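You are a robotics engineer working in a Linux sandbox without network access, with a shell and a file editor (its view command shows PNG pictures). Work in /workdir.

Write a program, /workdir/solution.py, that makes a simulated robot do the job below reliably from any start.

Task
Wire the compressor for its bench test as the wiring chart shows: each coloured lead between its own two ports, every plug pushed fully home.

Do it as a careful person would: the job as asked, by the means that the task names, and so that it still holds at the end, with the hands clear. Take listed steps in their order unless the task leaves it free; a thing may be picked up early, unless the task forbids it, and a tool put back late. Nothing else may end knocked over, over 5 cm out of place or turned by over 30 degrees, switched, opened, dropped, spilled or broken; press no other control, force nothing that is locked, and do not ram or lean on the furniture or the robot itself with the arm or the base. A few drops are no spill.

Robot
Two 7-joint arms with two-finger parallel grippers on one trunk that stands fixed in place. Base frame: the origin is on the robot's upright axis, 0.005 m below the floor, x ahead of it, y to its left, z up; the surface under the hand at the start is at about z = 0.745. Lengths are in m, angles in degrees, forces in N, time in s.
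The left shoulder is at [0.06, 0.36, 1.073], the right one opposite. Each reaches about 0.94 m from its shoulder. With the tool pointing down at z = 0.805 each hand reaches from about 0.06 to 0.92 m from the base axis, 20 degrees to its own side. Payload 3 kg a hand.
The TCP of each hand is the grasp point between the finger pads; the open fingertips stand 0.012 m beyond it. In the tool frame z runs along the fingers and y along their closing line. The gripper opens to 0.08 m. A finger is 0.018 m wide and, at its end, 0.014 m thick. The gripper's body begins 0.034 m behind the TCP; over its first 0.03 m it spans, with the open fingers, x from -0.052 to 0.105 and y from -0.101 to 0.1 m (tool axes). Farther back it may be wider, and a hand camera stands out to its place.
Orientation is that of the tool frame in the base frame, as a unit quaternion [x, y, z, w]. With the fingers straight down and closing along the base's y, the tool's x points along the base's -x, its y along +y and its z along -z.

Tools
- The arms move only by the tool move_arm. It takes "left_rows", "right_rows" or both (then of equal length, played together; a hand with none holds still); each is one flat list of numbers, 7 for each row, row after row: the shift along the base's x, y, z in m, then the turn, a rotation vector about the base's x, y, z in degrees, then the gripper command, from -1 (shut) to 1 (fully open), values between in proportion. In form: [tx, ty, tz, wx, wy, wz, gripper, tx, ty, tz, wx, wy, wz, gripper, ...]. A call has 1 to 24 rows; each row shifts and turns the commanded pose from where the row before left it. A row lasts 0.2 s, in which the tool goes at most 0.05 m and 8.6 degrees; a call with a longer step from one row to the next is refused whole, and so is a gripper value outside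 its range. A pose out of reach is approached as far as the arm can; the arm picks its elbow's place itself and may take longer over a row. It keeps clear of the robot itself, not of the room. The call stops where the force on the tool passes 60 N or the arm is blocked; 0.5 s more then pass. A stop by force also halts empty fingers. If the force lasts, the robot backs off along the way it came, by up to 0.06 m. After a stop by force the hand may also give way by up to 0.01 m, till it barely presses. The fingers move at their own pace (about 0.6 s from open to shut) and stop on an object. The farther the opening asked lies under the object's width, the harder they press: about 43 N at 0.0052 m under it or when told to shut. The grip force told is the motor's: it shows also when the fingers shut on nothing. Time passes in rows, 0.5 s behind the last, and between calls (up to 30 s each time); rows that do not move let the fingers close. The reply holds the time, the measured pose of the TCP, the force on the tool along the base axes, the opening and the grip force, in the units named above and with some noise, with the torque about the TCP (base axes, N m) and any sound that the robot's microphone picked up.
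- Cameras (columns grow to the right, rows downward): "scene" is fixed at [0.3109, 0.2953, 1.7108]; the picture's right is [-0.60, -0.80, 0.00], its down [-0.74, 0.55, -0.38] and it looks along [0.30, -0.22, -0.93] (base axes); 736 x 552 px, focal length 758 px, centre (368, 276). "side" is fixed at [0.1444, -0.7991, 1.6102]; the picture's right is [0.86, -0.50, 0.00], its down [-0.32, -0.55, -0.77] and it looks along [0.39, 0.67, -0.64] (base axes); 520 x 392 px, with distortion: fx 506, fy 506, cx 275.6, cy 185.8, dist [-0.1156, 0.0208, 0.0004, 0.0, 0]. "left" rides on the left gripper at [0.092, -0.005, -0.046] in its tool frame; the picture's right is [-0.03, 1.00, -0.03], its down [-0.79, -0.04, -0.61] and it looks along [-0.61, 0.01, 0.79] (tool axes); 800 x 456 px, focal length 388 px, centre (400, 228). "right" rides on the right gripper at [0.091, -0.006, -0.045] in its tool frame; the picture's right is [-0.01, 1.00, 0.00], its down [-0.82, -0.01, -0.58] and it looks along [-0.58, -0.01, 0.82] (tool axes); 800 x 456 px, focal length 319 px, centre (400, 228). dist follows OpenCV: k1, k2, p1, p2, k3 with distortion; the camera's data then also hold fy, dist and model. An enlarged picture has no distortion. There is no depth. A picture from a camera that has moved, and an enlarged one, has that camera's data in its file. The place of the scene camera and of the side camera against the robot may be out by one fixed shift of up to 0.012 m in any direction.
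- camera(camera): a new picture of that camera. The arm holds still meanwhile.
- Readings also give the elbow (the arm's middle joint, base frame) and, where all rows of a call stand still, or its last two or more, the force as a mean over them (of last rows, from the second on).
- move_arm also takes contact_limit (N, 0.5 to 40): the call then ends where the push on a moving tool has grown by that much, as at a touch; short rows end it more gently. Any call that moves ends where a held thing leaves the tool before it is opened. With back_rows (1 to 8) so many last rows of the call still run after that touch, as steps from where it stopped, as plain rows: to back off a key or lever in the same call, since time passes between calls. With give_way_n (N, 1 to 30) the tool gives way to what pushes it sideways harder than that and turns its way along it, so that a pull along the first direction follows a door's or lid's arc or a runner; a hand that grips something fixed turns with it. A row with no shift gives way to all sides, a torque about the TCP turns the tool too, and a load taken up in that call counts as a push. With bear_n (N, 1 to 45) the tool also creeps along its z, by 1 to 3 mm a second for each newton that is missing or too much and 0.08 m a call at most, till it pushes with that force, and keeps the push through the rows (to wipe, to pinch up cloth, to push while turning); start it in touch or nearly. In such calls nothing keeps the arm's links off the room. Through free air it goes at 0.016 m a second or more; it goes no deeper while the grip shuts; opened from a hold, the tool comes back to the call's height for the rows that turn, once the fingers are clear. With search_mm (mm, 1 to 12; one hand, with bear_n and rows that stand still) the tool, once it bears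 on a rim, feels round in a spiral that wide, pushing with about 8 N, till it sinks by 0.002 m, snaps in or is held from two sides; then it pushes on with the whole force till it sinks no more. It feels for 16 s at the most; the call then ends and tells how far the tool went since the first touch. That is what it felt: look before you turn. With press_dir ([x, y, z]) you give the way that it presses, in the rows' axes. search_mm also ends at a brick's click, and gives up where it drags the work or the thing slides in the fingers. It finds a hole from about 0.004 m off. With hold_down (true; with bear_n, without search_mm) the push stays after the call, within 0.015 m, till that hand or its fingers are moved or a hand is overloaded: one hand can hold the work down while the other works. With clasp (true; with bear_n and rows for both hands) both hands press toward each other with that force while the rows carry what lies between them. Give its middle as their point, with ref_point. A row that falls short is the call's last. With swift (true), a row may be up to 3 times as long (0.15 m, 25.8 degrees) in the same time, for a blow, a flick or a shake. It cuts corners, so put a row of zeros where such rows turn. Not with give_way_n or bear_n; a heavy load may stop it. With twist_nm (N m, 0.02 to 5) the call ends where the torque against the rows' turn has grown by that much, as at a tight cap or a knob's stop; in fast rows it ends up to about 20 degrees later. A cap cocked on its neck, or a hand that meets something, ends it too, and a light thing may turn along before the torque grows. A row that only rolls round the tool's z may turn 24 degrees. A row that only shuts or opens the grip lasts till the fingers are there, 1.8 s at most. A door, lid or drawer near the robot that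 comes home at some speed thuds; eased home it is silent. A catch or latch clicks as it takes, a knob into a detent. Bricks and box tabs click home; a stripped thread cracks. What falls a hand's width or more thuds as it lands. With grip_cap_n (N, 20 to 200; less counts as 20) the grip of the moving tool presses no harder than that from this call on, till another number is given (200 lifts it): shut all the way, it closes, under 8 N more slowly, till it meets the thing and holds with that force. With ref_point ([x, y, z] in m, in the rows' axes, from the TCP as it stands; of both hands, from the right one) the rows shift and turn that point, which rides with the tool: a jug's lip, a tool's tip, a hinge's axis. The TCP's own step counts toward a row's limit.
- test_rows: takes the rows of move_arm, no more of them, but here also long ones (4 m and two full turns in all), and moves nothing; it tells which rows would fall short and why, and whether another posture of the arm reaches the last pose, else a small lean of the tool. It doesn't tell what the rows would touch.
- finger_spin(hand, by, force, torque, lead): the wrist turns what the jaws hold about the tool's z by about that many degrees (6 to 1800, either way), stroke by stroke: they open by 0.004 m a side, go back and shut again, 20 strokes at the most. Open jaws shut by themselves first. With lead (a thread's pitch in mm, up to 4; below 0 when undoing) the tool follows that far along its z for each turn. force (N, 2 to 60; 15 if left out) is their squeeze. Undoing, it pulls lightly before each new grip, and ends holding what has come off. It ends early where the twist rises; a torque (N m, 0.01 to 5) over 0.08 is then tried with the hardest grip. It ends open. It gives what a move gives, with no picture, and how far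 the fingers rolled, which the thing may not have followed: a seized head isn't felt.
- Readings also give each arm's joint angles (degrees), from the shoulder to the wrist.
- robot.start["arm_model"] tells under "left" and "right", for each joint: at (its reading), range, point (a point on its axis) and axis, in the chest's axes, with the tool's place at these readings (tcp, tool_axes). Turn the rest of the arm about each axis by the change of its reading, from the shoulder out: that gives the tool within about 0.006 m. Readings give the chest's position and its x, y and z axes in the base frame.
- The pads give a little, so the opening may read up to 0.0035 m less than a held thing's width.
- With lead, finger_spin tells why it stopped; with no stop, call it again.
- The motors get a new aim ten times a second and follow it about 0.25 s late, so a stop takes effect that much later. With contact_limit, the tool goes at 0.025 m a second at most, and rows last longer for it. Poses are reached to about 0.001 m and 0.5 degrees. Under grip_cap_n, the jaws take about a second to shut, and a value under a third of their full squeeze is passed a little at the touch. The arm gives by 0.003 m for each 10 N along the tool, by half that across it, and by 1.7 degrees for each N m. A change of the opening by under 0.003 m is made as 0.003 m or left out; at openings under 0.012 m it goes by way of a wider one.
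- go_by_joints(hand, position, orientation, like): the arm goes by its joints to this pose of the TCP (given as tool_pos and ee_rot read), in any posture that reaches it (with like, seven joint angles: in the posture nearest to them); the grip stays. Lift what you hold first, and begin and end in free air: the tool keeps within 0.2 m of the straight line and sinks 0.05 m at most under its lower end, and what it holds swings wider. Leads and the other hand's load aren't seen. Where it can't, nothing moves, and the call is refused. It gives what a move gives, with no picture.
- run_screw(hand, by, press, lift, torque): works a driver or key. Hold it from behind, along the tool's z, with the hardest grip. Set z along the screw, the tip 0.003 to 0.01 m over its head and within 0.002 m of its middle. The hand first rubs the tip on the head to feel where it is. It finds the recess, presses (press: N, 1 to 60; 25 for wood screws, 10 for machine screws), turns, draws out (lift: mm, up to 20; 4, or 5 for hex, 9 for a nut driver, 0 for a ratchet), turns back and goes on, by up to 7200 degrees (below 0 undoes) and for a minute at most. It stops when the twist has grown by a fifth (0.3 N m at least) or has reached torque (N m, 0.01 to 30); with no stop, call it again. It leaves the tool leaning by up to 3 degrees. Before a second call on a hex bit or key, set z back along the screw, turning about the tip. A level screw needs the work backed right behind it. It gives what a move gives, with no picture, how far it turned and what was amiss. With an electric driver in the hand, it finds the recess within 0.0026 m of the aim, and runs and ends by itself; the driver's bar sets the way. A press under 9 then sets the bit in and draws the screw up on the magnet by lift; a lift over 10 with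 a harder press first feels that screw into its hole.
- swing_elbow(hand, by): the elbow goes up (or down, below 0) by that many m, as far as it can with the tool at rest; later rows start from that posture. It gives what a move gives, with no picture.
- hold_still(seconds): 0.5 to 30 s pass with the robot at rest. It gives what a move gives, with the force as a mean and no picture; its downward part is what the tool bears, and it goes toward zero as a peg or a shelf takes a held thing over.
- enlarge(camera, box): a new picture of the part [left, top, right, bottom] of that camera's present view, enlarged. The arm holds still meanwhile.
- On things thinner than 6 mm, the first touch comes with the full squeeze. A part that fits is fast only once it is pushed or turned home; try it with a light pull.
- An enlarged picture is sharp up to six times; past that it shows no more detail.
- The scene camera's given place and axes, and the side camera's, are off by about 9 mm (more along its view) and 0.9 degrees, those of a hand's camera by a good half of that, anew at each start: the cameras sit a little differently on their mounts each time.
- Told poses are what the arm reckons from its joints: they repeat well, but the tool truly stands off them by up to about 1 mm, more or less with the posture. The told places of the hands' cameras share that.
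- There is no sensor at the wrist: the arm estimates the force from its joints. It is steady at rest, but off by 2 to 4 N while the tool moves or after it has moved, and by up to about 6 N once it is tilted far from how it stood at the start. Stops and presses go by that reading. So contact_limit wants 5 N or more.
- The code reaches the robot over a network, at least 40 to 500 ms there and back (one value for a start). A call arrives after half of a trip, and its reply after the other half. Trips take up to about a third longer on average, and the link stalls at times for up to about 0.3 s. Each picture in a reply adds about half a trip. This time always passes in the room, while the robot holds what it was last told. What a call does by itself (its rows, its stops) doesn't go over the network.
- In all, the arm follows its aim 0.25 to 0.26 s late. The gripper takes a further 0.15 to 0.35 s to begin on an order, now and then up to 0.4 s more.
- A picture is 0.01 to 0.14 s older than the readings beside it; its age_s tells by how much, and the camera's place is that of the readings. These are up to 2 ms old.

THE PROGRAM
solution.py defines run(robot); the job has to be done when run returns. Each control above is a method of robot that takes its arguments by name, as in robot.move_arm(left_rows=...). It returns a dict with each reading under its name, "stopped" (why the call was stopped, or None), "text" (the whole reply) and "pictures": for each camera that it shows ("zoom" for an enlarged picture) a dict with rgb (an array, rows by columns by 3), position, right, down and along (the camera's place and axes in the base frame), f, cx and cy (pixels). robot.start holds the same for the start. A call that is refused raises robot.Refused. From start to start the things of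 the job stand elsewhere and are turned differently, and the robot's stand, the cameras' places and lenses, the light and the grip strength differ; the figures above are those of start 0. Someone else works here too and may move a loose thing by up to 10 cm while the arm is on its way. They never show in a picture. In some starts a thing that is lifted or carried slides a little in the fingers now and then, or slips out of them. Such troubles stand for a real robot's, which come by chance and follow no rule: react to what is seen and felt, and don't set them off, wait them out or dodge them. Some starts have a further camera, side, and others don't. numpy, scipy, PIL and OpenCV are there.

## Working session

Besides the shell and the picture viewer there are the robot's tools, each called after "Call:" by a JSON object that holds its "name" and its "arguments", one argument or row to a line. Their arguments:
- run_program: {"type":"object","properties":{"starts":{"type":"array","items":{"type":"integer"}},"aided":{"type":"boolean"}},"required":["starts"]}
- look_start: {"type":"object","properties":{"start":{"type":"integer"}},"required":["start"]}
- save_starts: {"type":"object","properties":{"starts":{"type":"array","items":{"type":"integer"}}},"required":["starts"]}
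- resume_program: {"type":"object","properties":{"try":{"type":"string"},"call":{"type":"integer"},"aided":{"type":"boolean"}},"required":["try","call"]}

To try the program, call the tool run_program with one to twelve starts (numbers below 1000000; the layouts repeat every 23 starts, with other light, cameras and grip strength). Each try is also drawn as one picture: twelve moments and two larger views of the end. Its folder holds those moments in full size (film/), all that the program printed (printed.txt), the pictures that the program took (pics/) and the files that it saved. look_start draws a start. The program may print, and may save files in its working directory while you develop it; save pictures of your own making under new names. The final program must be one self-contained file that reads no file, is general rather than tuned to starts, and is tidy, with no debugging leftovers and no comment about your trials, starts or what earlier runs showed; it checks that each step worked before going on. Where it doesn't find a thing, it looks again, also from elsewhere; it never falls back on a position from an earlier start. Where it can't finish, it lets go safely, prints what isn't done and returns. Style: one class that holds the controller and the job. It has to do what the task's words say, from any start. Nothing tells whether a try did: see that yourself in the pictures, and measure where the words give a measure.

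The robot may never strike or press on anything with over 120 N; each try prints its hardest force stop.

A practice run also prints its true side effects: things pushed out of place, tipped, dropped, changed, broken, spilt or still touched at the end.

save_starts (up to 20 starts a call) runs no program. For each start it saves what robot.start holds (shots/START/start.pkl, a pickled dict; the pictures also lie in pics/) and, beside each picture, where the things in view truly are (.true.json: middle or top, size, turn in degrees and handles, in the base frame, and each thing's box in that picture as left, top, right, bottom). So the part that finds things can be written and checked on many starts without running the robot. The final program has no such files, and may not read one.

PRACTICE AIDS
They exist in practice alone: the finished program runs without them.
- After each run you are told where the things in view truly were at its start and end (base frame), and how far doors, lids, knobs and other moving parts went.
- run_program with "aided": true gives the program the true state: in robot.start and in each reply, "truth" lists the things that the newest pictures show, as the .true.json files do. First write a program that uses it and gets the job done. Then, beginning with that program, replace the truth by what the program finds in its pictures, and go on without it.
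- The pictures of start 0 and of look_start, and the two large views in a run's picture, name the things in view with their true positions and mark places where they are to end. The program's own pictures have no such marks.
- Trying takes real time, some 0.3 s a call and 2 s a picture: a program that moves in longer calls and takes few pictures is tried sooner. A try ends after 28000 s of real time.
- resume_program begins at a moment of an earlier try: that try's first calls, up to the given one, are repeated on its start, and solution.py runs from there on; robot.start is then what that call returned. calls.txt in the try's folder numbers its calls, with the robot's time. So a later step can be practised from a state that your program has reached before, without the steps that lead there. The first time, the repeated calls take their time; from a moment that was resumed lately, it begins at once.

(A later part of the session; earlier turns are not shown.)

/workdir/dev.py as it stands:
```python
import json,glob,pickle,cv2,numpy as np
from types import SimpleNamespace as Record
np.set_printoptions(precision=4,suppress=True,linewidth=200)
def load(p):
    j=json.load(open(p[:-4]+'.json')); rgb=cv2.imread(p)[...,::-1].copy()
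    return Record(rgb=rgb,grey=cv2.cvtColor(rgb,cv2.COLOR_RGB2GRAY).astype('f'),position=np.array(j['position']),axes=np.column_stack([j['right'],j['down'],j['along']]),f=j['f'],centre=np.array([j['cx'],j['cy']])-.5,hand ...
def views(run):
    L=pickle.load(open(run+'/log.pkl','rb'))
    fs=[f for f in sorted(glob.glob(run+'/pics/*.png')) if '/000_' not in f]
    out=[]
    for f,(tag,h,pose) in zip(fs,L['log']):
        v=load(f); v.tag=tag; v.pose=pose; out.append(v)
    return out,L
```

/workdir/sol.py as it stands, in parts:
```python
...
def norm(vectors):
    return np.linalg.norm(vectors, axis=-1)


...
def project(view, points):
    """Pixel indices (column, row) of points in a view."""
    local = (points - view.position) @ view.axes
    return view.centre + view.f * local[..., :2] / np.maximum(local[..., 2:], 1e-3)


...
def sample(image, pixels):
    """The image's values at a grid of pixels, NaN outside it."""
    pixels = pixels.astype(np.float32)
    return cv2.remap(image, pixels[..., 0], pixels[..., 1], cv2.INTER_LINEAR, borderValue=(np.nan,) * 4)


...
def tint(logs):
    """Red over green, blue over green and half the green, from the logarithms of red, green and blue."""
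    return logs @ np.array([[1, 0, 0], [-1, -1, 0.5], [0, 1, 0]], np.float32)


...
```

Call:
{"name": "run_program", "arguments": {
  "starts": [1,2,4,6,9,13,20,21,22,7,8,10]
}}

```text
start 1: the program ran to its end; ended at 52 s after 44 calls; force stops 0; side effects: none; picture: runs/008_start1/film.png
truly, at the start (base frame, m): brown test lead middle [0.71, 0.206, 0.737]; brown test plug middle [0.687, 0.395, 0.741], turned 0.0 degrees; brown test plug middle [0.733, 0.017, 0.741], turned 3.0 degrees; black test lead middle [0.687, 0.031, 0.737]; black test plug middle [0.671, 0.295, 0.741], turned 8.0 degrees; black test plug middle [0.706, -0.232, 0.741], turned 9.0 degrees; blue test lead middle [0.666, 0.103, 0.738]; blue test plug middle [0.607, 0.334, 0.741], turned 15.0 degrees; blue test plug middle [0.715, -0.131, 0.741], turned -78.0 degrees; red test lead middle [0.716, -0.057, 0.737]; red test plug middle [0.692, 0.162, 0.741], turned 8.0 degrees; red test plug middle [0.742, -0.276, 0.741], turned 96.0 degrees; yellow test lead middle [0.584, 0.196, 0.738]; yellow test plug middle [0.571, 0.416, 0.741], turned 179.0 degrees; yellow test plug middle [0.595, -0.024, 0.741], turned -29.0 degrees; green test lead middle [0.587, 0.06, 0.736]
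truly, at the end (base frame, m): brown test lead middle [0.71, 0.206, 0.737]; brown test plug middle [0.687, 0.395, 0.741], turned 0.0 degrees; brown test plug middle [0.733, 0.017, 0.741], turned 3.0 degrees; black test lead middle [0.687, 0.031, 0.737]; black test plug middle [0.671, 0.295, 0.741], turned 8.0 degrees; black test plug middle [0.706, -0.232, 0.741], turned 9.0 degrees; blue test lead middle [0.666, 0.103, 0.738]; blue test plug middle [0.607, 0.334, 0.741], turned 15.0 degrees; blue test plug middle [0.715, -0.131, 0.741], turned -78.0 degrees; red test lead middle [0.716, -0.057, 0.737]; red test plug middle [0.692, 0.162, 0.741], turned 8.0 degrees; red test plug middle [0.742, -0.276, 0.741], turned 96.0 degrees; yellow test lead middle [0.584, 0.196, 0.738]; yellow test plug middle [0.571, 0.416, 0.741], turned 179.0 degrees; yellow test plug middle [0.595, -0.024, 0.741], turned -29.0 degrees; green test lead middle [0.587, 0.06, 0.736]

start 2: the program ran to its end; ended at 67 s after 44 calls; force stops 0; side effects: none; picture: runs/008_start2/film.png
truly, at the start (base frame, m): brown test lead middle [0.774, 0.25, 0.735]; brown test plug middle [0.823, 0.433, 0.739], turned -22.0 degrees; brown test plug middle [0.725, 0.068, 0.739], turned -20.0 degrees; black test lead middle [0.707, 0.119, 0.735]; black test plug middle [0.72, 0.383, 0.739], turned 2.0 degrees; black test plug middle [0.693, -0.145, 0.739], turned 10.0 degrees; blue test lead middle [0.654, 0.114, 0.735]; blue test plug middle [0.664, 0.353, 0.739], turned 4.0 degrees; blue test plug middle [0.644, -0.125, 0.739], turned 5.0 degrees; red test lead middle [0.571, 0.067, 0.736]; red test plug middle [0.548, 0.285, 0.739], turned 95.0 degrees; red test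 plug middle [0.601, -0.15, 0.739], turned 10.0 degrees; yellow test lead middle [0.618, 0.176, 0.735]; yellow test plug middle [0.624, 0.395, 0.739], turned -1.0 degrees; yellow test plug middle [0.611, -0.043, 0.739], turned -1.0 degrees; green test lead middle [0.549, 0.058, 0.735]
truly, at the end (base frame, m): brown test lead middle [0.774, 0.25, 0.735]; brown test plug middle [0.823, 0.433, 0.739], turned -22.0 degrees; brown test plug middle [0.725, 0.068, 0.739], turned -20.0 degrees; black test lead middle [0.707, 0.119, 0.735]; black test plug middle [0.72, 0.383, 0.739], turned 2.0 degrees; black test plug middle [0.693, -0.145, 0.739], turned 10.0 degrees; blue test lead middle [0.654, 0.114, 0.735]; blue test plug middle [0.664, 0.353, 0.739], turned 4.0 degrees; blue test plug middle [0.644, -0.125, 0.739], turned 5.0 degrees; red test lead middle [0.571, 0.067, 0.736]; red test plug middle [0.548, 0.285, 0.739], turned 95.0 degrees; red test plug middle [0.601, -0.15, 0.739], turned 10.0 degrees; yellow test lead middle [0.618, 0.176, 0.735]; yellow test plug middle [0.624, 0.395, 0.739], turned -1.0 degrees; yellow test plug middle [0.611, -0.043, 0.739], turned -1.0 degrees; green test lead middle [0.549, 0.058, 0.735]

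start 4: the program ran to its end; ended at 70 s after 44 calls; force stops 0; side effects: none; picture: runs/008_start4/film.png
truly, at the start (base frame, m): brown test lead middle [0.736, 0.141, 0.745]; brown test plug middle [0.7, 0.326, 0.749], turned 4.0 degrees; brown test plug middle [0.771, -0.045, 0.749], turned 8.0 degrees; black test lead middle [0.721, 0.02, 0.747]; black test plug middle [0.639, 0.263, 0.749], turned 26.0 degrees; black test plug middle [0.737, -0.229, 0.749], turned -24.0 degrees; blue test lead middle [0.689, 0.112, 0.746]; blue test plug middle [0.659, 0.343, 0.749], turned 22.0 degrees; blue test plug middle [0.699, -0.124, 0.749], turned 13.0 degrees; red test lead middle [0.648, -0.011, 0.745]; red test plug middle [0.611, 0.205, 0.749], turned 11.0 degrees; red test plug middle [0.686, -0.227, 0.749], turned 11.0 degrees; yellow test lead middle [0.529, 0.12, 0.745]; yellow test plug middle [0.465, 0.329, 0.749], turned 18.0 degrees; yellow test plug middle [0.594, -0.09, 0.749], turned 19.0 degrees; green test lead middle [0.577, 0.155, 0.745]
truly, at the end (base frame, m): brown test lead middle [0.736, 0.141, 0.745]; brown test plug middle [0.7, 0.326, 0.749], turned 4.0 degrees; brown test plug middle [0.771, -0.045, 0.749], turned 8.0 degrees; black test lead middle [0.721, 0.02, 0.747]; black test plug middle [0.639, 0.263, 0.749], turned 26.0 degrees; black test plug middle [0.737, -0.229, 0.749], turned -24.0 degrees; blue test lead middle [0.689, 0.112, 0.746]; blue test plug middle [0.659, 0.343, 0.749], turned 22.0 degrees; blue test plug middle [0.699, -0.124, 0.749], turned 13.0 degrees; red test lead middle [0.648, -0.011, 0.745]; red test plug middle [0.611, 0.205, 0.749], turned 11.0 degrees; red test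 plug middle [0.686, -0.227, 0.749], turned 11.0 degrees; yellow test lead middle [0.529, 0.12, 0.745]; yellow test plug middle [0.465, 0.329, 0.749], turned 18.0 degrees; yellow test plug middle [0.594, -0.09, 0.749], turned 19.0 degrees; green test lead middle [0.577, 0.155, 0.745]

start 6: the program ran to its end; ended at 57 s after 44 calls; force stops 0; side effects: none; picture: runs/008_start6/film.png
truly, at the start (base frame, m): brown test lead middle [0.737, 0.073, 0.753]; brown test plug middle [0.73, 0.262, 0.755], turned 0.0 degrees; brown test plug middle [0.732, -0.116, 0.755], turned 175.0 degrees; black test lead middle [0.749, 0.107, 0.751]; black test plug middle [0.805, 0.364, 0.755], turned -16.0 degrees; black test plug middle [0.68, -0.143, 0.755], turned 178.0 degrees; blue test lead middle [0.66, 0.076, 0.752]; blue test plug middle [0.681, 0.314, 0.755], turned 11.0 degrees; blue test plug middle [0.64, -0.163, 0.755], turned 4.0 degrees; red test lead middle [0.624, -0.081, 0.752]; red test plug middle [0.621, 0.138, 0.755], turned 2.0 degrees; red test plug middle [0.628, -0.301, 0.755], turned 1.0 degrees; yellow test lead middle [0.604, 0.165, 0.753]; yellow test plug middle [0.612, 0.383, 0.756], turned 174.0 degrees; yellow test plug middle [0.632, -0.048, 0.756], turned 22.0 degrees; green test lead middle [0.577, -0.073, 0.753]
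truly, at the end (base frame, m): brown test lead middle [0.737, 0.073, 0.753]; brown test plug middle [0.73, 0.262, 0.755], turned 0.0 degrees; brown test plug middle [0.732, -0.116, 0.755], turned 175.0 degrees; black test lead middle [0.749, 0.107, 0.751]; black test plug middle [0.805, 0.364, 0.755], turned -16.0 degrees; black test plug middle [0.68, -0.143, 0.755], turned 178.0 degrees; blue test lead middle [0.66, 0.076, 0.752]; blue test plug middle [0.681, 0.314, 0.755], turned 11.0 degrees; blue test plug middle [0.64, -0.163, 0.755], turned 4.0 degrees; red test lead middle [0.624, -0.081, 0.752]; red test plug middle [0.621, 0.138, 0.755], turned 2.0 degrees; red test plug middle [0.628, -0.301, 0.755], turned 1.0 degrees; yellow test lead middle [0.604, 0.165, 0.753]; yellow test plug middle [0.612, 0.383, 0.756], turned 174.0 degrees; yellow test plug middle [0.632, -0.048, 0.756], turned 22.0 degrees; green test lead middle [0.577, -0.073, 0.753]

start 9: the program ran to its end; ended at 57 s after 44 calls; force stops 0; side effects: none; picture: runs/008_start9/film.png
truly, at the start (base frame, m): brown test lead middle [0.723, 0.274, 0.738]; brown test plug middle [0.703, 0.463, 0.742], turned 3.0 degrees; brown test plug middle [0.742, 0.085, 0.742], turned -7.0 degrees; black test lead middle [0.683, 0.071, 0.741]; black test plug middle [0.661, 0.336, 0.742], turned 0.0 degrees; black test plug middle [0.674, -0.192, 0.742], turned 167.0 degrees; blue test lead middle [0.7, 0.114, 0.739]; blue test plug middle [0.75, 0.351, 0.742], turned -19.0 degrees; blue test plug middle [0.643, -0.12, 0.742], turned 160.0 degrees; red test lead middle [0.595, 0.026, 0.738]; red test plug middle [0.598, 0.247, 0.742], turned -180.0 degrees; red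 test plug middle [0.592, -0.196, 0.742], turned 16.0 degrees; yellow test lead middle [0.537, 0.132, 0.739]; yellow test plug middle [0.48, 0.346, 0.742], turned -170.0 degrees; yellow test plug middle [0.583, -0.083, 0.743], turned -27.0 degrees; green test lead middle [0.596, 0.199, 0.739]
truly, at the end (base frame, m): brown test lead middle [0.723, 0.274, 0.738]; brown test plug middle [0.703, 0.463, 0.742], turned 3.0 degrees; brown test plug middle [0.742, 0.085, 0.742], turned -7.0 degrees; black test lead middle [0.683, 0.071, 0.741]; black test plug middle [0.661, 0.336, 0.742], turned 0.0 degrees; black test plug middle [0.674, -0.192, 0.742], turned 167.0 degrees; blue test lead middle [0.7, 0.114, 0.739]; blue test plug middle [0.75, 0.351, 0.742], turned -19.0 degrees; blue test plug middle [0.643, -0.12, 0.742], turned 160.0 degrees; red test lead middle [0.595, 0.026, 0.738]; red test plug middle [0.598, 0.247, 0.742], turned -180.0 degrees; red test plug middle [0.592, -0.196, 0.742], turned 16.0 degrees; yellow test lead middle [0.537, 0.132, 0.739]; yellow test plug middle [0.48, 0.346, 0.742], turned -170.0 degrees; yellow test plug middle [0.583, -0.083, 0.743], turned -27.0 degrees; green test lead middle [0.596, 0.199, 0.739]

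start 13: the program ran to its end; ended at 57 s after 44 calls; force stops 0; side effects: none; picture: runs/008_start13/film.png
truly, at the start (base frame, m): brown test lead middle [0.748, 0.13, 0.737]; brown test plug middle [0.736, 0.319, 0.741], turned -7.0 degrees; brown test plug middle [0.76, -0.06, 0.741], turned -3.0 degrees; black test lead middle [0.715, 0.181, 0.738]; black test plug middle [0.709, 0.445, 0.741], turned -82.0 degrees; black test plug middle [0.708, -0.083, 0.741], turned 9.0 degrees; blue test lead middle [0.711, 0.273, 0.738]; blue test plug middle [0.728, 0.51, 0.741], turned -9.0 degrees; blue test plug middle [0.682, 0.037, 0.741], turned 170.0 degrees; red test lead middle [0.74, -0.025, 0.738]; red test plug middle [0.761, 0.193, 0.741], turned -38.0 degrees; red test plug middle [0.72, -0.244, 0.741], turned -172.0 degrees; yellow test lead middle [0.584, 0.167, 0.737]; yellow test plug middle [0.58, 0.386, 0.741], turned 5.0 degrees; yellow test plug middle [0.547, -0.046, 0.741], turned -23.0 degrees; green test lead middle [0.612, 0.137, 0.737]
truly, at the end (base frame, m): brown test lead middle [0.748, 0.13, 0.737]; brown test plug middle [0.736, 0.319, 0.741], turned -7.0 degrees; brown test plug middle [0.76, -0.06, 0.741], turned -3.0 degrees; black test lead middle [0.715, 0.181, 0.738]; black test plug middle [0.709, 0.445, 0.741], turned -82.0 degrees; black test plug middle [0.708, -0.083, 0.741], turned 9.0 degrees; blue test lead middle [0.711, 0.273, 0.738]; blue test plug middle [0.728, 0.51, 0.741], turned -9.0 degrees; blue test plug middle [0.682, 0.037, 0.741], turned 170.0 degrees; red test lead middle [0.74, -0.025, 0.738]; red test plug middle [0.761, 0.193, 0.741], turned -38.0 degrees; red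 test plug middle [0.72, -0.244, 0.741], turned -172.0 degrees; yellow test lead middle [0.584, 0.167, 0.737]; yellow test plug middle [0.58, 0.386, 0.741], turned 5.0 degrees; yellow test plug middle [0.547, -0.046, 0.741], turned -23.0 degrees; green test lead middle [0.612, 0.137, 0.737]

start 20: the program ran to its end; ended at 59 s after 44 calls; force stops 0; side effects: none; picture: runs/008_start20/film.png
truly, at the start (base frame, m): brown test lead middle [0.734, 0.136, 0.75]; brown test plug middle [0.701, 0.322, 0.753], turned -180.0 degrees; brown test plug middle [0.779, -0.048, 0.753], turned 13.0 degrees; black test lead middle [0.732, 0.14, 0.749]; black test plug middle [0.722, 0.404, 0.753], turned -3.0 degrees; black test plug middle [0.742, -0.124, 0.753], turned -2.0 degrees; blue test lead middle [0.749, 0.275, 0.749]; blue test plug middle [0.732, 0.515, 0.753], turned 5.0 degrees; blue test plug middle [0.766, 0.036, 0.753], turned 13.0 degrees; red test lead middle [0.616, 0.051, 0.749]; red test plug middle [0.596, 0.254, 0.753], turned -21.0 degrees; red test plug middle [0.689, -0.15, 0.753], turned 8.0 degrees; yellow test lead middle [0.544, 0.277, 0.749]; yellow test plug middle [0.559, 0.497, 0.753], turned -3.0 degrees; yellow test plug middle [0.528, 0.058, 0.753], turned -2.0 degrees; green test lead middle [0.619, 0.074, 0.75]
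truly, at the end (base frame, m): brown test lead middle [0.734, 0.136, 0.75]; brown test plug middle [0.701, 0.322, 0.753], turned -180.0 degrees; brown test plug middle [0.779, -0.048, 0.753], turned 13.0 degrees; black test lead middle [0.732, 0.14, 0.749]; black test plug middle [0.722, 0.404, 0.753], turned -3.0 degrees; black test plug middle [0.742, -0.124, 0.753], turned -2.0 degrees; blue test lead middle [0.749, 0.275, 0.749]; blue test plug middle [0.732, 0.515, 0.753], turned 5.0 degrees; blue test plug middle [0.766, 0.036, 0.753], turned 13.0 degrees; red test lead middle [0.616, 0.051, 0.749]; red test plug middle [0.596, 0.254, 0.753], turned -21.0 degrees; red test plug middle [0.689, -0.15, 0.753], turned 8.0 degrees; yellow test lead middle [0.544, 0.277, 0.749]; yellow test plug middle [0.559, 0.497, 0.753], turned -3.0 degrees; yellow test plug middle [0.528, 0.058, 0.753], turned -2.0 degrees; green test lead middle [0.619, 0.074, 0.75]

start 21: the program ran to its end; ended at 58 s after 44 calls; force stops 0; side effects: none; picture: runs/008_start21/film.png
truly, at the start (base frame, m): brown test lead middle [0.723, 0.14, 0.749]; brown test plug middle [0.702, 0.33, 0.753], turned 2.0 degrees; brown test plug middle [0.744, -0.05, 0.753], turned 4.0 degrees; black test lead middle [0.683, 0.06, 0.749]; black test plug middle [0.641, 0.322, 0.753], turned 7.0 degrees; black test plug middle [0.735, -0.2, 0.753], turned 20.0 degrees; blue test lead middle [0.661, 0.211, 0.75]; blue test plug middle [0.638, 0.447, 0.753], turned -176.0 degrees; blue test plug middle [0.611, -0.015, 0.753], turned -40.0 degrees; red test lead middle [0.624, 0.026, 0.749]; red test plug middle [0.594, 0.245, 0.753], turned 94.0 degrees; red test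 plug middle [0.654, -0.193, 0.753], turned 12.0 degrees; yellow test lead middle [0.588, 0.196, 0.749]; yellow test plug middle [0.586, 0.417, 0.753], turned 3.0 degrees; yellow test plug middle [0.589, -0.025, 0.753], turned 0.0 degrees; green test lead middle [0.526, 0.073, 0.749]
truly, at the end (base frame, m): brown test lead middle [0.723, 0.14, 0.749]; brown test plug middle [0.702, 0.33, 0.753], turned 2.0 degrees; brown test plug middle [0.744, -0.05, 0.753], turned 4.0 degrees; black test lead middle [0.683, 0.06, 0.749]; black test plug middle [0.641, 0.322, 0.753], turned 7.0 degrees; black test plug middle [0.735, -0.2, 0.753], turned 20.0 degrees; blue test lead middle [0.661, 0.211, 0.75]; blue test plug middle [0.638, 0.447, 0.753], turned -176.0 degrees; blue test plug middle [0.611, -0.015, 0.753], turned -40.0 degrees; red test lead middle [0.624, 0.026, 0.749]; red test plug middle [0.594, 0.245, 0.753], turned 94.0 degrees; red test plug middle [0.654, -0.193, 0.753], turned 12.0 degrees; yellow test lead middle [0.588, 0.196, 0.749]; yellow test plug middle [0.586, 0.417, 0.753], turned 3.0 degrees; yellow test plug middle [0.589, -0.025, 0.753], turned 0.0 degrees; green test lead middle [0.526, 0.073, 0.749]

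start 22: the program ran to its end; ended at 49 s after 44 calls; force stops 0; side effects: none; picture: runs/008_start22/film.png
truly, at the start (base frame, m): brown test lead middle [0.744, 0.316, 0.745]; brown test plug middle [0.743, 0.505, 0.748], turned -7.0 degrees; brown test plug middle [0.745, 0.127, 0.748], turned -5.0 degrees; black test lead middle [0.711, 0.098, 0.745]; black test plug middle [0.674, 0.359, 0.748], turned 12.0 degrees; black test plug middle [0.748, -0.164, 0.748], turned 17.0 degrees; blue test lead middle [0.663, 0.214, 0.745]; blue test plug middle [0.662, 0.454, 0.748], turned 0.0 degrees; blue test plug middle [0.667, -0.024, 0.748], turned 0.0 degrees; red test lead middle [0.664, -0.002, 0.746]; red test plug middle [0.584, 0.197, 0.749], turned -54.0 degrees; red test plug middle [0.692, -0.218, 0.748], turned 46.0 degrees; yellow test lead middle [0.541, 0.277, 0.745]; yellow test plug middle [0.491, 0.491, 0.748], turned 14.0 degrees; yellow test plug middle [0.591, 0.064, 0.748], turned 15.0 degrees; green test lead middle [0.602, 0.183, 0.744]
truly, at the end (base frame, m): brown test lead middle [0.744, 0.316, 0.745]; brown test plug middle [0.743, 0.505, 0.748], turned -7.0 degrees; brown test plug middle [0.745, 0.127, 0.748], turned -5.0 degrees; black test lead middle [0.711, 0.098, 0.745]; black test plug middle [0.674, 0.359, 0.748], turned 12.0 degrees; black test plug middle [0.748, -0.164, 0.748], turned 17.0 degrees; blue test lead middle [0.663, 0.214, 0.745]; blue test plug middle [0.662, 0.454, 0.748], turned 0.0 degrees; blue test plug middle [0.667, -0.024, 0.748], turned 0.0 degrees; red test lead middle [0.664, -0.002, 0.746]; red test plug middle [0.584, 0.197, 0.749], turned -54.0 degrees; red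 test plug middle [0.692, -0.218, 0.748], turned 46.0 degrees; yellow test lead middle [0.541, 0.277, 0.745]; yellow test plug middle [0.491, 0.491, 0.748], turned 14.0 degrees; yellow test plug middle [0.591, 0.064, 0.748], turned 15.0 degrees; green test lead middle [0.602, 0.183, 0.744]

start 7: the program ran to its end; ended at 52 s after 44 calls; force stops 0; side effects: none; picture: runs/008_start7/film.png
truly, at the start (base frame, m): brown test lead middle [0.693, 0.149, 0.74]; brown test plug middle [0.706, 0.341, 0.744], turned -5.0 degrees; brown test plug middle [0.68, -0.042, 0.744], turned -4.0 degrees; black test lead middle [0.661, 0.013, 0.739]; black test plug middle [0.67, 0.28, 0.744], turned 12.0 degrees; black test plug middle [0.652, -0.253, 0.744], turned 23.0 degrees; blue test lead middle [0.618, 0.189, 0.74]; blue test plug middle [0.646, 0.429, 0.744], turned 12.0 degrees; blue test plug middle [0.59, -0.051, 0.744], turned 10.0 degrees; red test lead middle [0.57, 0.02, 0.74]; red test plug middle [0.573, 0.242, 0.744], turned 5.0 degrees; red test plug middle [0.567, -0.202, 0.744], turned 9.0 degrees; yellow test lead middle [0.564, 0.177, 0.74]; yellow test plug middle [0.581, 0.398, 0.744], turned -1.0 degrees; yellow test plug middle [0.547, -0.044, 0.744], turned -1.0 degrees; green test lead middle [0.536, 0.174, 0.739]
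truly, at the end (base frame, m): brown test lead middle [0.693, 0.149, 0.74]; brown test plug middle [0.706, 0.341, 0.744], turned -5.0 degrees; brown test plug middle [0.68, -0.042, 0.744], turned -4.0 degrees; black test lead middle [0.661, 0.013, 0.739]; black test plug middle [0.67, 0.28, 0.744], turned 12.0 degrees; black test plug middle [0.652, -0.253, 0.744], turned 23.0 degrees; blue test lead middle [0.618, 0.189, 0.74]; blue test plug middle [0.646, 0.429, 0.744], turned 12.0 degrees; blue test plug middle [0.59, -0.051, 0.744], turned 10.0 degrees; red test lead middle [0.57, 0.02, 0.74]; red test plug middle [0.573, 0.242, 0.744], turned 5.0 degrees; red test plug middle [0.567, -0.202, 0.744], turned 9.0 degrees; yellow test lead middle [0.564, 0.177, 0.74]; yellow test plug middle [0.581, 0.398, 0.744], turned -1.0 degrees; yellow test plug middle [0.547, -0.044, 0.744], turned -1.0 degrees; green test lead middle [0.536, 0.174, 0.739]

start 8: the program ran to its end; ended at 58 s after 44 calls; force stops 0; side effects: none; picture: runs/008_start8/film.png
truly, at the start (base frame, m): brown test lead middle [0.745, 0.208, 0.739]; brown test plug middle [0.756, 0.398, 0.742], turned 173.0 degrees; brown test plug middle [0.715, 0.02, 0.742], turned -18.0 degrees; black test lead middle [0.698, 0.002, 0.738]; black test plug middle [0.722, 0.265, 0.742], turned 161.0 degrees; black test plug middle [0.678, -0.263, 0.742], turned -7.0 degrees; blue test lead middle [0.709, 0.126, 0.739]; blue test plug middle [0.657, 0.353, 0.742], turned 176.0 degrees; blue test plug middle [0.74, -0.098, 0.742], turned -17.0 degrees; red test lead middle [0.525, 0.017, 0.738]; red test plug middle [0.477, 0.234, 0.742], turned 13.0 degrees; red test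 plug middle [0.572, -0.199, 0.742], turned -74.0 degrees; yellow test lead middle [0.593, 0.137, 0.739]; yellow test plug middle [0.607, 0.357, 0.742], turned -4.0 degrees; yellow test plug middle [0.581, -0.083, 0.742], turned 176.0 degrees; green test lead middle [0.57, -0.038, 0.738]
truly, at the end (base frame, m): brown test lead middle [0.745, 0.208, 0.739]; brown test plug middle [0.756, 0.398, 0.742], turned 173.0 degrees; brown test plug middle [0.715, 0.02, 0.742], turned -18.0 degrees; black test lead middle [0.698, 0.002, 0.738]; black test plug middle [0.722, 0.265, 0.742], turned 161.0 degrees; black test plug middle [0.678, -0.263, 0.742], turned -7.0 degrees; blue test lead middle [0.709, 0.126, 0.739]; blue test plug middle [0.657, 0.353, 0.742], turned 176.0 degrees; blue test plug middle [0.74, -0.098, 0.742], turned -17.0 degrees; red test lead middle [0.525, 0.017, 0.738]; red test plug middle [0.477, 0.234, 0.742], turned 13.0 degrees; red test plug middle [0.572, -0.199, 0.742], turned -74.0 degrees; yellow test lead middle [0.593, 0.137, 0.739]; yellow test plug middle [0.607, 0.357, 0.742], turned -4.0 degrees; yellow test plug middle [0.581, -0.083, 0.742], turned 176.0 degrees; green test lead middle [0.57, -0.038, 0.738]

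start 10: the program ran to its end; ended at 69 s after 53 calls; force stops 0; side effects: none; picture: runs/008_start10/film.png
truly, at the start (base frame, m): brown test lead middle [0.722, 0.155, 0.741]; brown test plug middle [0.727, 0.347, 0.745], turned -3.0 degrees; brown test plug middle [0.716, -0.036, 0.745], turned -2.0 degrees; black test lead middle [0.745, 0.001, 0.741]; black test plug middle [0.759, 0.267, 0.745], turned 11.0 degrees; black test plug middle [0.731, -0.265, 0.745], turned 22.0 degrees; blue test lead middle [0.659, 0.14, 0.741]; blue test plug middle [0.662, 0.381, 0.745], turned 15.0 degrees; blue test plug middle [0.655, -0.102, 0.745], turned 14.0 degrees; red test lead middle [0.6, -0.017, 0.741]; red test plug middle [0.614, 0.203, 0.745], turned 180.0 degrees; red test plug middle [0.588, -0.238, 0.745], turned -4.0 degrees; yellow test lead middle [0.597, 0.11, 0.743]; yellow test plug middle [0.607, 0.332, 0.745], turned -4.0 degrees; yellow test plug middle [0.576, -0.111, 0.745], turned 175.0 degrees; green test lead middle [0.575, -0.005, 0.741]
truly, at the end (base frame, m): brown test lead middle [0.722, 0.155, 0.741]; brown test plug middle [0.727, 0.347, 0.745], turned -3.0 degrees; brown test plug middle [0.716, -0.036, 0.745], turned -2.0 degrees; black test lead middle [0.745, 0.001, 0.741]; black test plug middle [0.759, 0.267, 0.745], turned 11.0 degrees; black test plug middle [0.731, -0.265, 0.745], turned 22.0 degrees; blue test lead middle [0.659, 0.14, 0.741]; blue test plug middle [0.662, 0.381, 0.745], turned 15.0 degrees; blue test plug middle [0.655, -0.102, 0.745], turned 14.0 degrees; red test lead middle [0.6, -0.017, 0.741]; red test plug middle [0.614, 0.203, 0.745], turned 180.0 degrees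; red test plug middle [0.588, -0.238, 0.745], turned -4.0 degrees; yellow test lead middle [0.597, 0.11, 0.743]; yellow test plug middle [0.607, 0.332, 0.745], turned -4.0 degrees; yellow test plug middle [0.576, -0.111, 0.745], turned 175.0 degrees; green test lead middle [0.575, -0.005, 0.741]
```

```bash
cd /workdir; cat >> dev.py <<'E'
def log8(n):
    d=pickle.load(open(f'runs/008_start{n}/log.pkl','rb'))
    for v in d['views']: v.rgb=v.rgb.astype('f'); v.grey=cv2.cvtColor(v.rgb,cv2.COLOR_RGB2GRAY)
    return d
S8=[1, 2, 4, 6, 9, 13, 20, 21, 22, 7, 8, 10]
def grid(ims,out,cols,scale=1):
    h=max(i.shape[0] for i in ims); w=max(i.shape[1] for i in ims); R=-(-len(ims)//cols)
    o=np.zeros((R*h,cols*w,3),'u1')
    for k,i in enumerate(ims):
        i=np.clip(np.nan_to_num(i),0,255).astype('u1'); i=i if i.ndim==3 else np.dstack([i]*3)
        o[k//cols*h:k//cols*h+i.shape[0],k%cols*w:k%cols*w+i.shape[1]]=i
    if scale!=1: o=cv2.resize(o,None,fx=scale,fy=scale,interpolation=cv2.INTER_AREA)
    cv2.imwrite(out,o[...,::-1])
E
for n in 1 2 4 6 9 13 20 21 22 7 8 10; do grep adjust runs/008_start$n/calls.log | sed 's/array//g; s/  */ /g' | tail -n +2 | cut -c10-230; done; python3 - <<'E'
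from dev import *
for n in S8:
    d=log8(n); print(n,''.join(c[:1]+c[-1] for c in d['col']),(d['ports'][[0,3,5,8,11],::2]*1000).round(1).T.tolist(),[v.rgb.shape[:2] for v in d['views']][1:3])
grid([v.rgb for n in (2,22) for v in log8(n)['views'][:3]],'v/a.png',3,.66)
E
```

```text
 [ 5 8 8 10 12 12 12 14 11 10 8 5] [([ 5.4, -0.7, -1.1, -7. , -4.5, 7.9, 0.1]), ([-0.7, 1.2, -1.3, -4.6, 7. , -3.9, -0.7])] [[1.6, 4.8, 3.3], [3.3, 0.2, 0.2]]
 [ 4 6 7 10 11 11 11 10 10 8 7 6] [([ 5.2, -2.5, 0.4, -2.1, 4.7, 3.9, 4.8]), ([ 2.3, 0.8, -5.3, 9.4, -0.8, 3.9, -6.7])] [[4.1, 7.8, -4.8], [2.9, -3.7, -5.1]]
 [ 5 6 8 11 11 12 13 12 10 9 8 6] [([ 8.8, -2.5, 0.4, 4.3, -1.1, -4.3, 3.5]), ([ 1.2, -0.2, -0.6, 0.5, -4. , 3.1, 8. ])] [[4.1, 10.8, -6.2], [7.5, -3.1, -8.1]]
 [ 5 6 6 10 9 10 10 9 9 7 6 5] [([ 0.7, -3.6, -2.9, 11.8, 2.1, 0.4, -1.1]), ([ 3.6, -6.2, -6.8, -14.7, 5.9, -1.3, 2.9])] [[-12.1, -0.1, 3.7], [-6.8, 6.0, 1.1]]
 [ 6 6 8 9 9 12 10 9 9 7 6 5] [([ 1.9, 1.2, -9.1, 6.2, -4.7, 2.4, 2.5]), ([ 2.2, -0.9, 0.8, -6. , 3.1, 8.3, 8.3])] [[-1.3, 2.5, 4.0], [-6.2, 6.2, 3.5]]
 [ 5 7 7 10 10 12 10 10 9 7 6 5] [([ 2.4, -1.8, 6.9, -6.9, -6.4, 1.4, -5.2]), ([ -7.1, 1.8, -10.9, 2.8, 3.3, 4.1, -2. ])] [[9.7, 2.8, -6.6], [4.2, -10.7, -1.9]]
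 [ 4 6 8 10 11 11 8 8 8 6 6 5] [([-1.3, -1.7, 0.8, -5.1, -0.2, 2.9, 3.8]), ([ 3. , 1.5, -2.6, -3.3, 6.9, -1.7, -2.2])] [[-9.4, -7.2, 8.4], [-5.4, 6.6, 5.9]]
 [ 5 6 7 10 11 12 13 13 10 8 8 7] [([ 4.4, -1.4, -2.7, -0.6, -7.9, -4.3, 0.6]), ([-3.9, -3.1, 7.8, 2.8, -2.8, 3. , -2.7])] [[11.0, 10.1, -11.9], [5.3, -7.2, -8.7]]
 [ 5 6 7 10 10 12 12 12 10 9 8 6] [([ 2.2, -5.2, -0.3, 2. , -6.9, 3.7, -1.8]), ([-4.7, -3.4, -5.4, -1.4, 2. , 7.5, -3.8])] [[-4.5, -0.3, 0.3], [-3.1, -6.2, -2.9]]
 [5 6 8 8 9 9 8 9 7 6 6 5] [([-1.7, -5. , 7.3, 7.3, 5.3, 1.7, 0.4]), ([ 2.9, -0.5, 1.9, 6.3, 1.8, 2. , 1.2])] [[-6.2, -3.6, -2.5], [-1.5, 2.7, -6.4]]
 [ 7 7 8 11 13 13 10 11 8 7 7 5] [([ 0.7, -1.3, -0.9, -5.5, -0.7, -4.3, -4.5]), ([ 3.3, -4. , 3.6, 1.5, 0.5, 4.7, -4.2])] [[-3.1, 0.7, 1.0], [-4.9, 6.2, 0.5]]
 [ 4 6 6 8 8 7 10 8 8 6 6 5] [([ 2.2, -1.8, 0.8, 8. , 3.9, 0.8, 0.3]), ([-0.1, 2.2, 4.1, -7.9, -0.3, 6. , 4.1])] [[-26.0, -0.9, 15.6], [-13.1, 5.2, 6.2]]
1 bnbegnbnbkberdywgnbkrdyw [[0.0, -0.0, 0.7, -0.1, 0.0], [29.2, 29.1, 29.0, 28.9, 28.8]] [(456, 800), (456, 800)]
2 bnbegnbnbkberdywgnbkrdyw [[0.0, -0.0, 1.9, 0.3, 0.0], [28.8, 28.9, 28.9, 29.0, 29.4]] [(456, 800), (456, 800)]
4 bnbegnbnbkberdywgnbkrdyw [[0.0, -0.3, 1.5, -0.0, -0.0], [28.7, 29.1, 29.2, 29.0, 28.9]] [(456, 800), (456, 800)]
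6 bnbegnbnbkberdywgnbkrdyw [[0.0, -0.0, 1.2, -0.1, -0.0], [28.5, 28.8, 29.2, 29.3, 29.2]] [(456, 800), (456, 800)]
9 bnbegnbnbkberdywgnbkrdyw [[0.0, 0.1, -0.7, -0.1, -0.0], [28.9, 28.9, 29.1, 29.1, 29.0]] [(456, 800), (456, 800)]
13 bnbegnbnbkberdywgnbkrdyw [[0.0, 0.3, 1.4, 0.2, -0.0], [29.3, 28.8, 28.8, 28.9, 29.1]] [(456, 800), (456, 800)]
20 bnbegnbnbkberdywgnbkrdyw [[0.0, -0.3, 0.9, -0.1, -0.0], [29.0, 29.3, 29.1, 28.9, 28.8]] [(456, 800), (456, 800)]
21 bnbegnbnbkberdywgnbkrdyw [[0.0, 0.5, 0.5, 0.1, 0.0], [29.0, 28.8, 28.9, 29.1, 29.2]] [(456, 800), (456, 800)]
22 bnbegnbnbkberdywgnbkrdyw [[0.0, 0.1, 2.0, 0.3, -0.0], [29.2, 28.9, 28.8, 28.9, 29.1]] [(456, 800), (456, 800)]
7 bnbegnbnbkberdywgnbkrdyw [[0.0, -0.1, -0.7, -0.0, -0.0], [29.1, 29.1, 29.0, 29.0, 28.8]] [(456, 800), (456, 800)]
8 bnbegnbnbkberdywgnbkrdyw [[0.0, 0.0, -0.4, -0.0, -0.0], [29.4, 29.1, 28.7, 28.9, 28.9]] [(456, 800), (456, 800)]
10 bnbegnbnbkberdywgnbkrdyw [[0.0, -0.4, -0.9, -0.0, -0.0], [28.7, 29.2, 29.2, 29.0, 29.0]] [(456, 800), (456, 800)]
```

View /workdir/v/a.png

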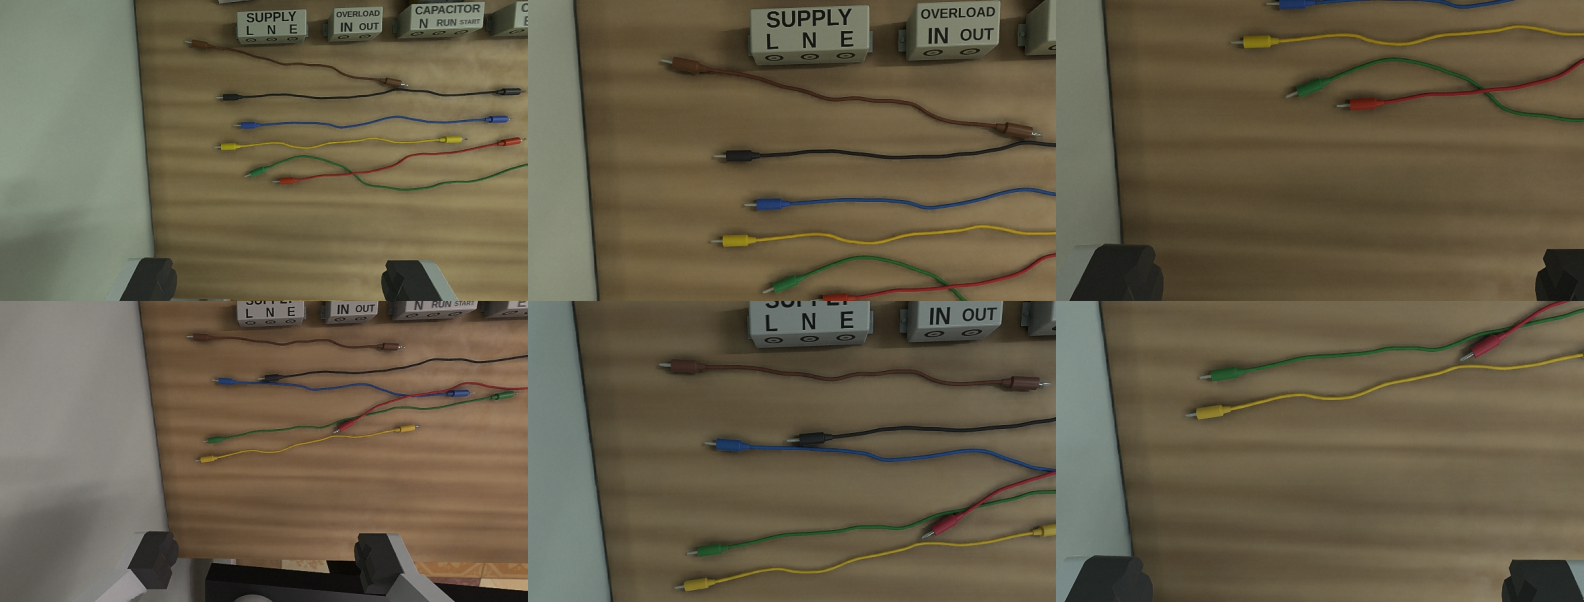

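```bash
cd /workdir && cat > t6.py <<'E'
from dev import *
from sol import *
CELL=.001
def gridpts(x0,y0,nx,ny,z):
    i,j=np.mgrid[:nx,:ny]; return np.dstack([x0-i*CELL,y0-j*CELL,np.full(i.shape,z)])
def feats(v,P):
    logs=tint(np.log(sample(cv2.GaussianBlur(v.rgb,(0,0),.7),project(v,P))+6))
    ok=~np.isnan(logs[...,0]); core=ok&(P[...,0]<-.01)&(P[...,1]<.1)&(P[...,1]>-.62)
    logs=np.nan_to_num(logs); bg=np.median(logs[core],0)
    for tol in (.13,.08):
        w=(ok&(norm((logs-bg)[...,:2])<tol)).astype('f'); w=cv2.erode(w,np.ones((3,3)))
        bg=(cv2.GaussianBlur(logs*w[...,None],(0,0),12)+1e-3*bg)/(cv2.GaussianBlur(w,(0,0),12)[...,None]+1e-3)
    return (logs-bg)*ok[...,None]
if __name__=='__main__':
  ims=[];sc=[]
  for n in (1,6,20,22,9,13):
    d=log8(n); V=d['views']
    for v,y0 in ((V[1],.26),(V[4],-.28)):
        P=gridpts(.03,y0,260,530,.004); F=feats(v,P)
        ims.append(128+np.dstack([F[...,0]*330+F[...,2]*150,F[...,2]*150-F[...,0]*100-F[...,1]*60,F[...,1]*250+F[...,2]*150]))
        m=(P[...,0]<-.015)&(P[...,1]<.17)&(P[...,1]>-.65); f=F[m]
        H=np.histogram2d(-f[:,1],f[:,0],bins=260,range=[[-1.3,1.3]]*2)[0]; I=np.log1p(H)*70; I[::50,:]+=0; I[30::50,:]+=40; I[:,30::50]+=40; sc.append(I)
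  grid(ims[:9],'v/a.png',3); grid(sc,'v/b.png',6)
E
python3 t6.py
```

```text
(no output)
```

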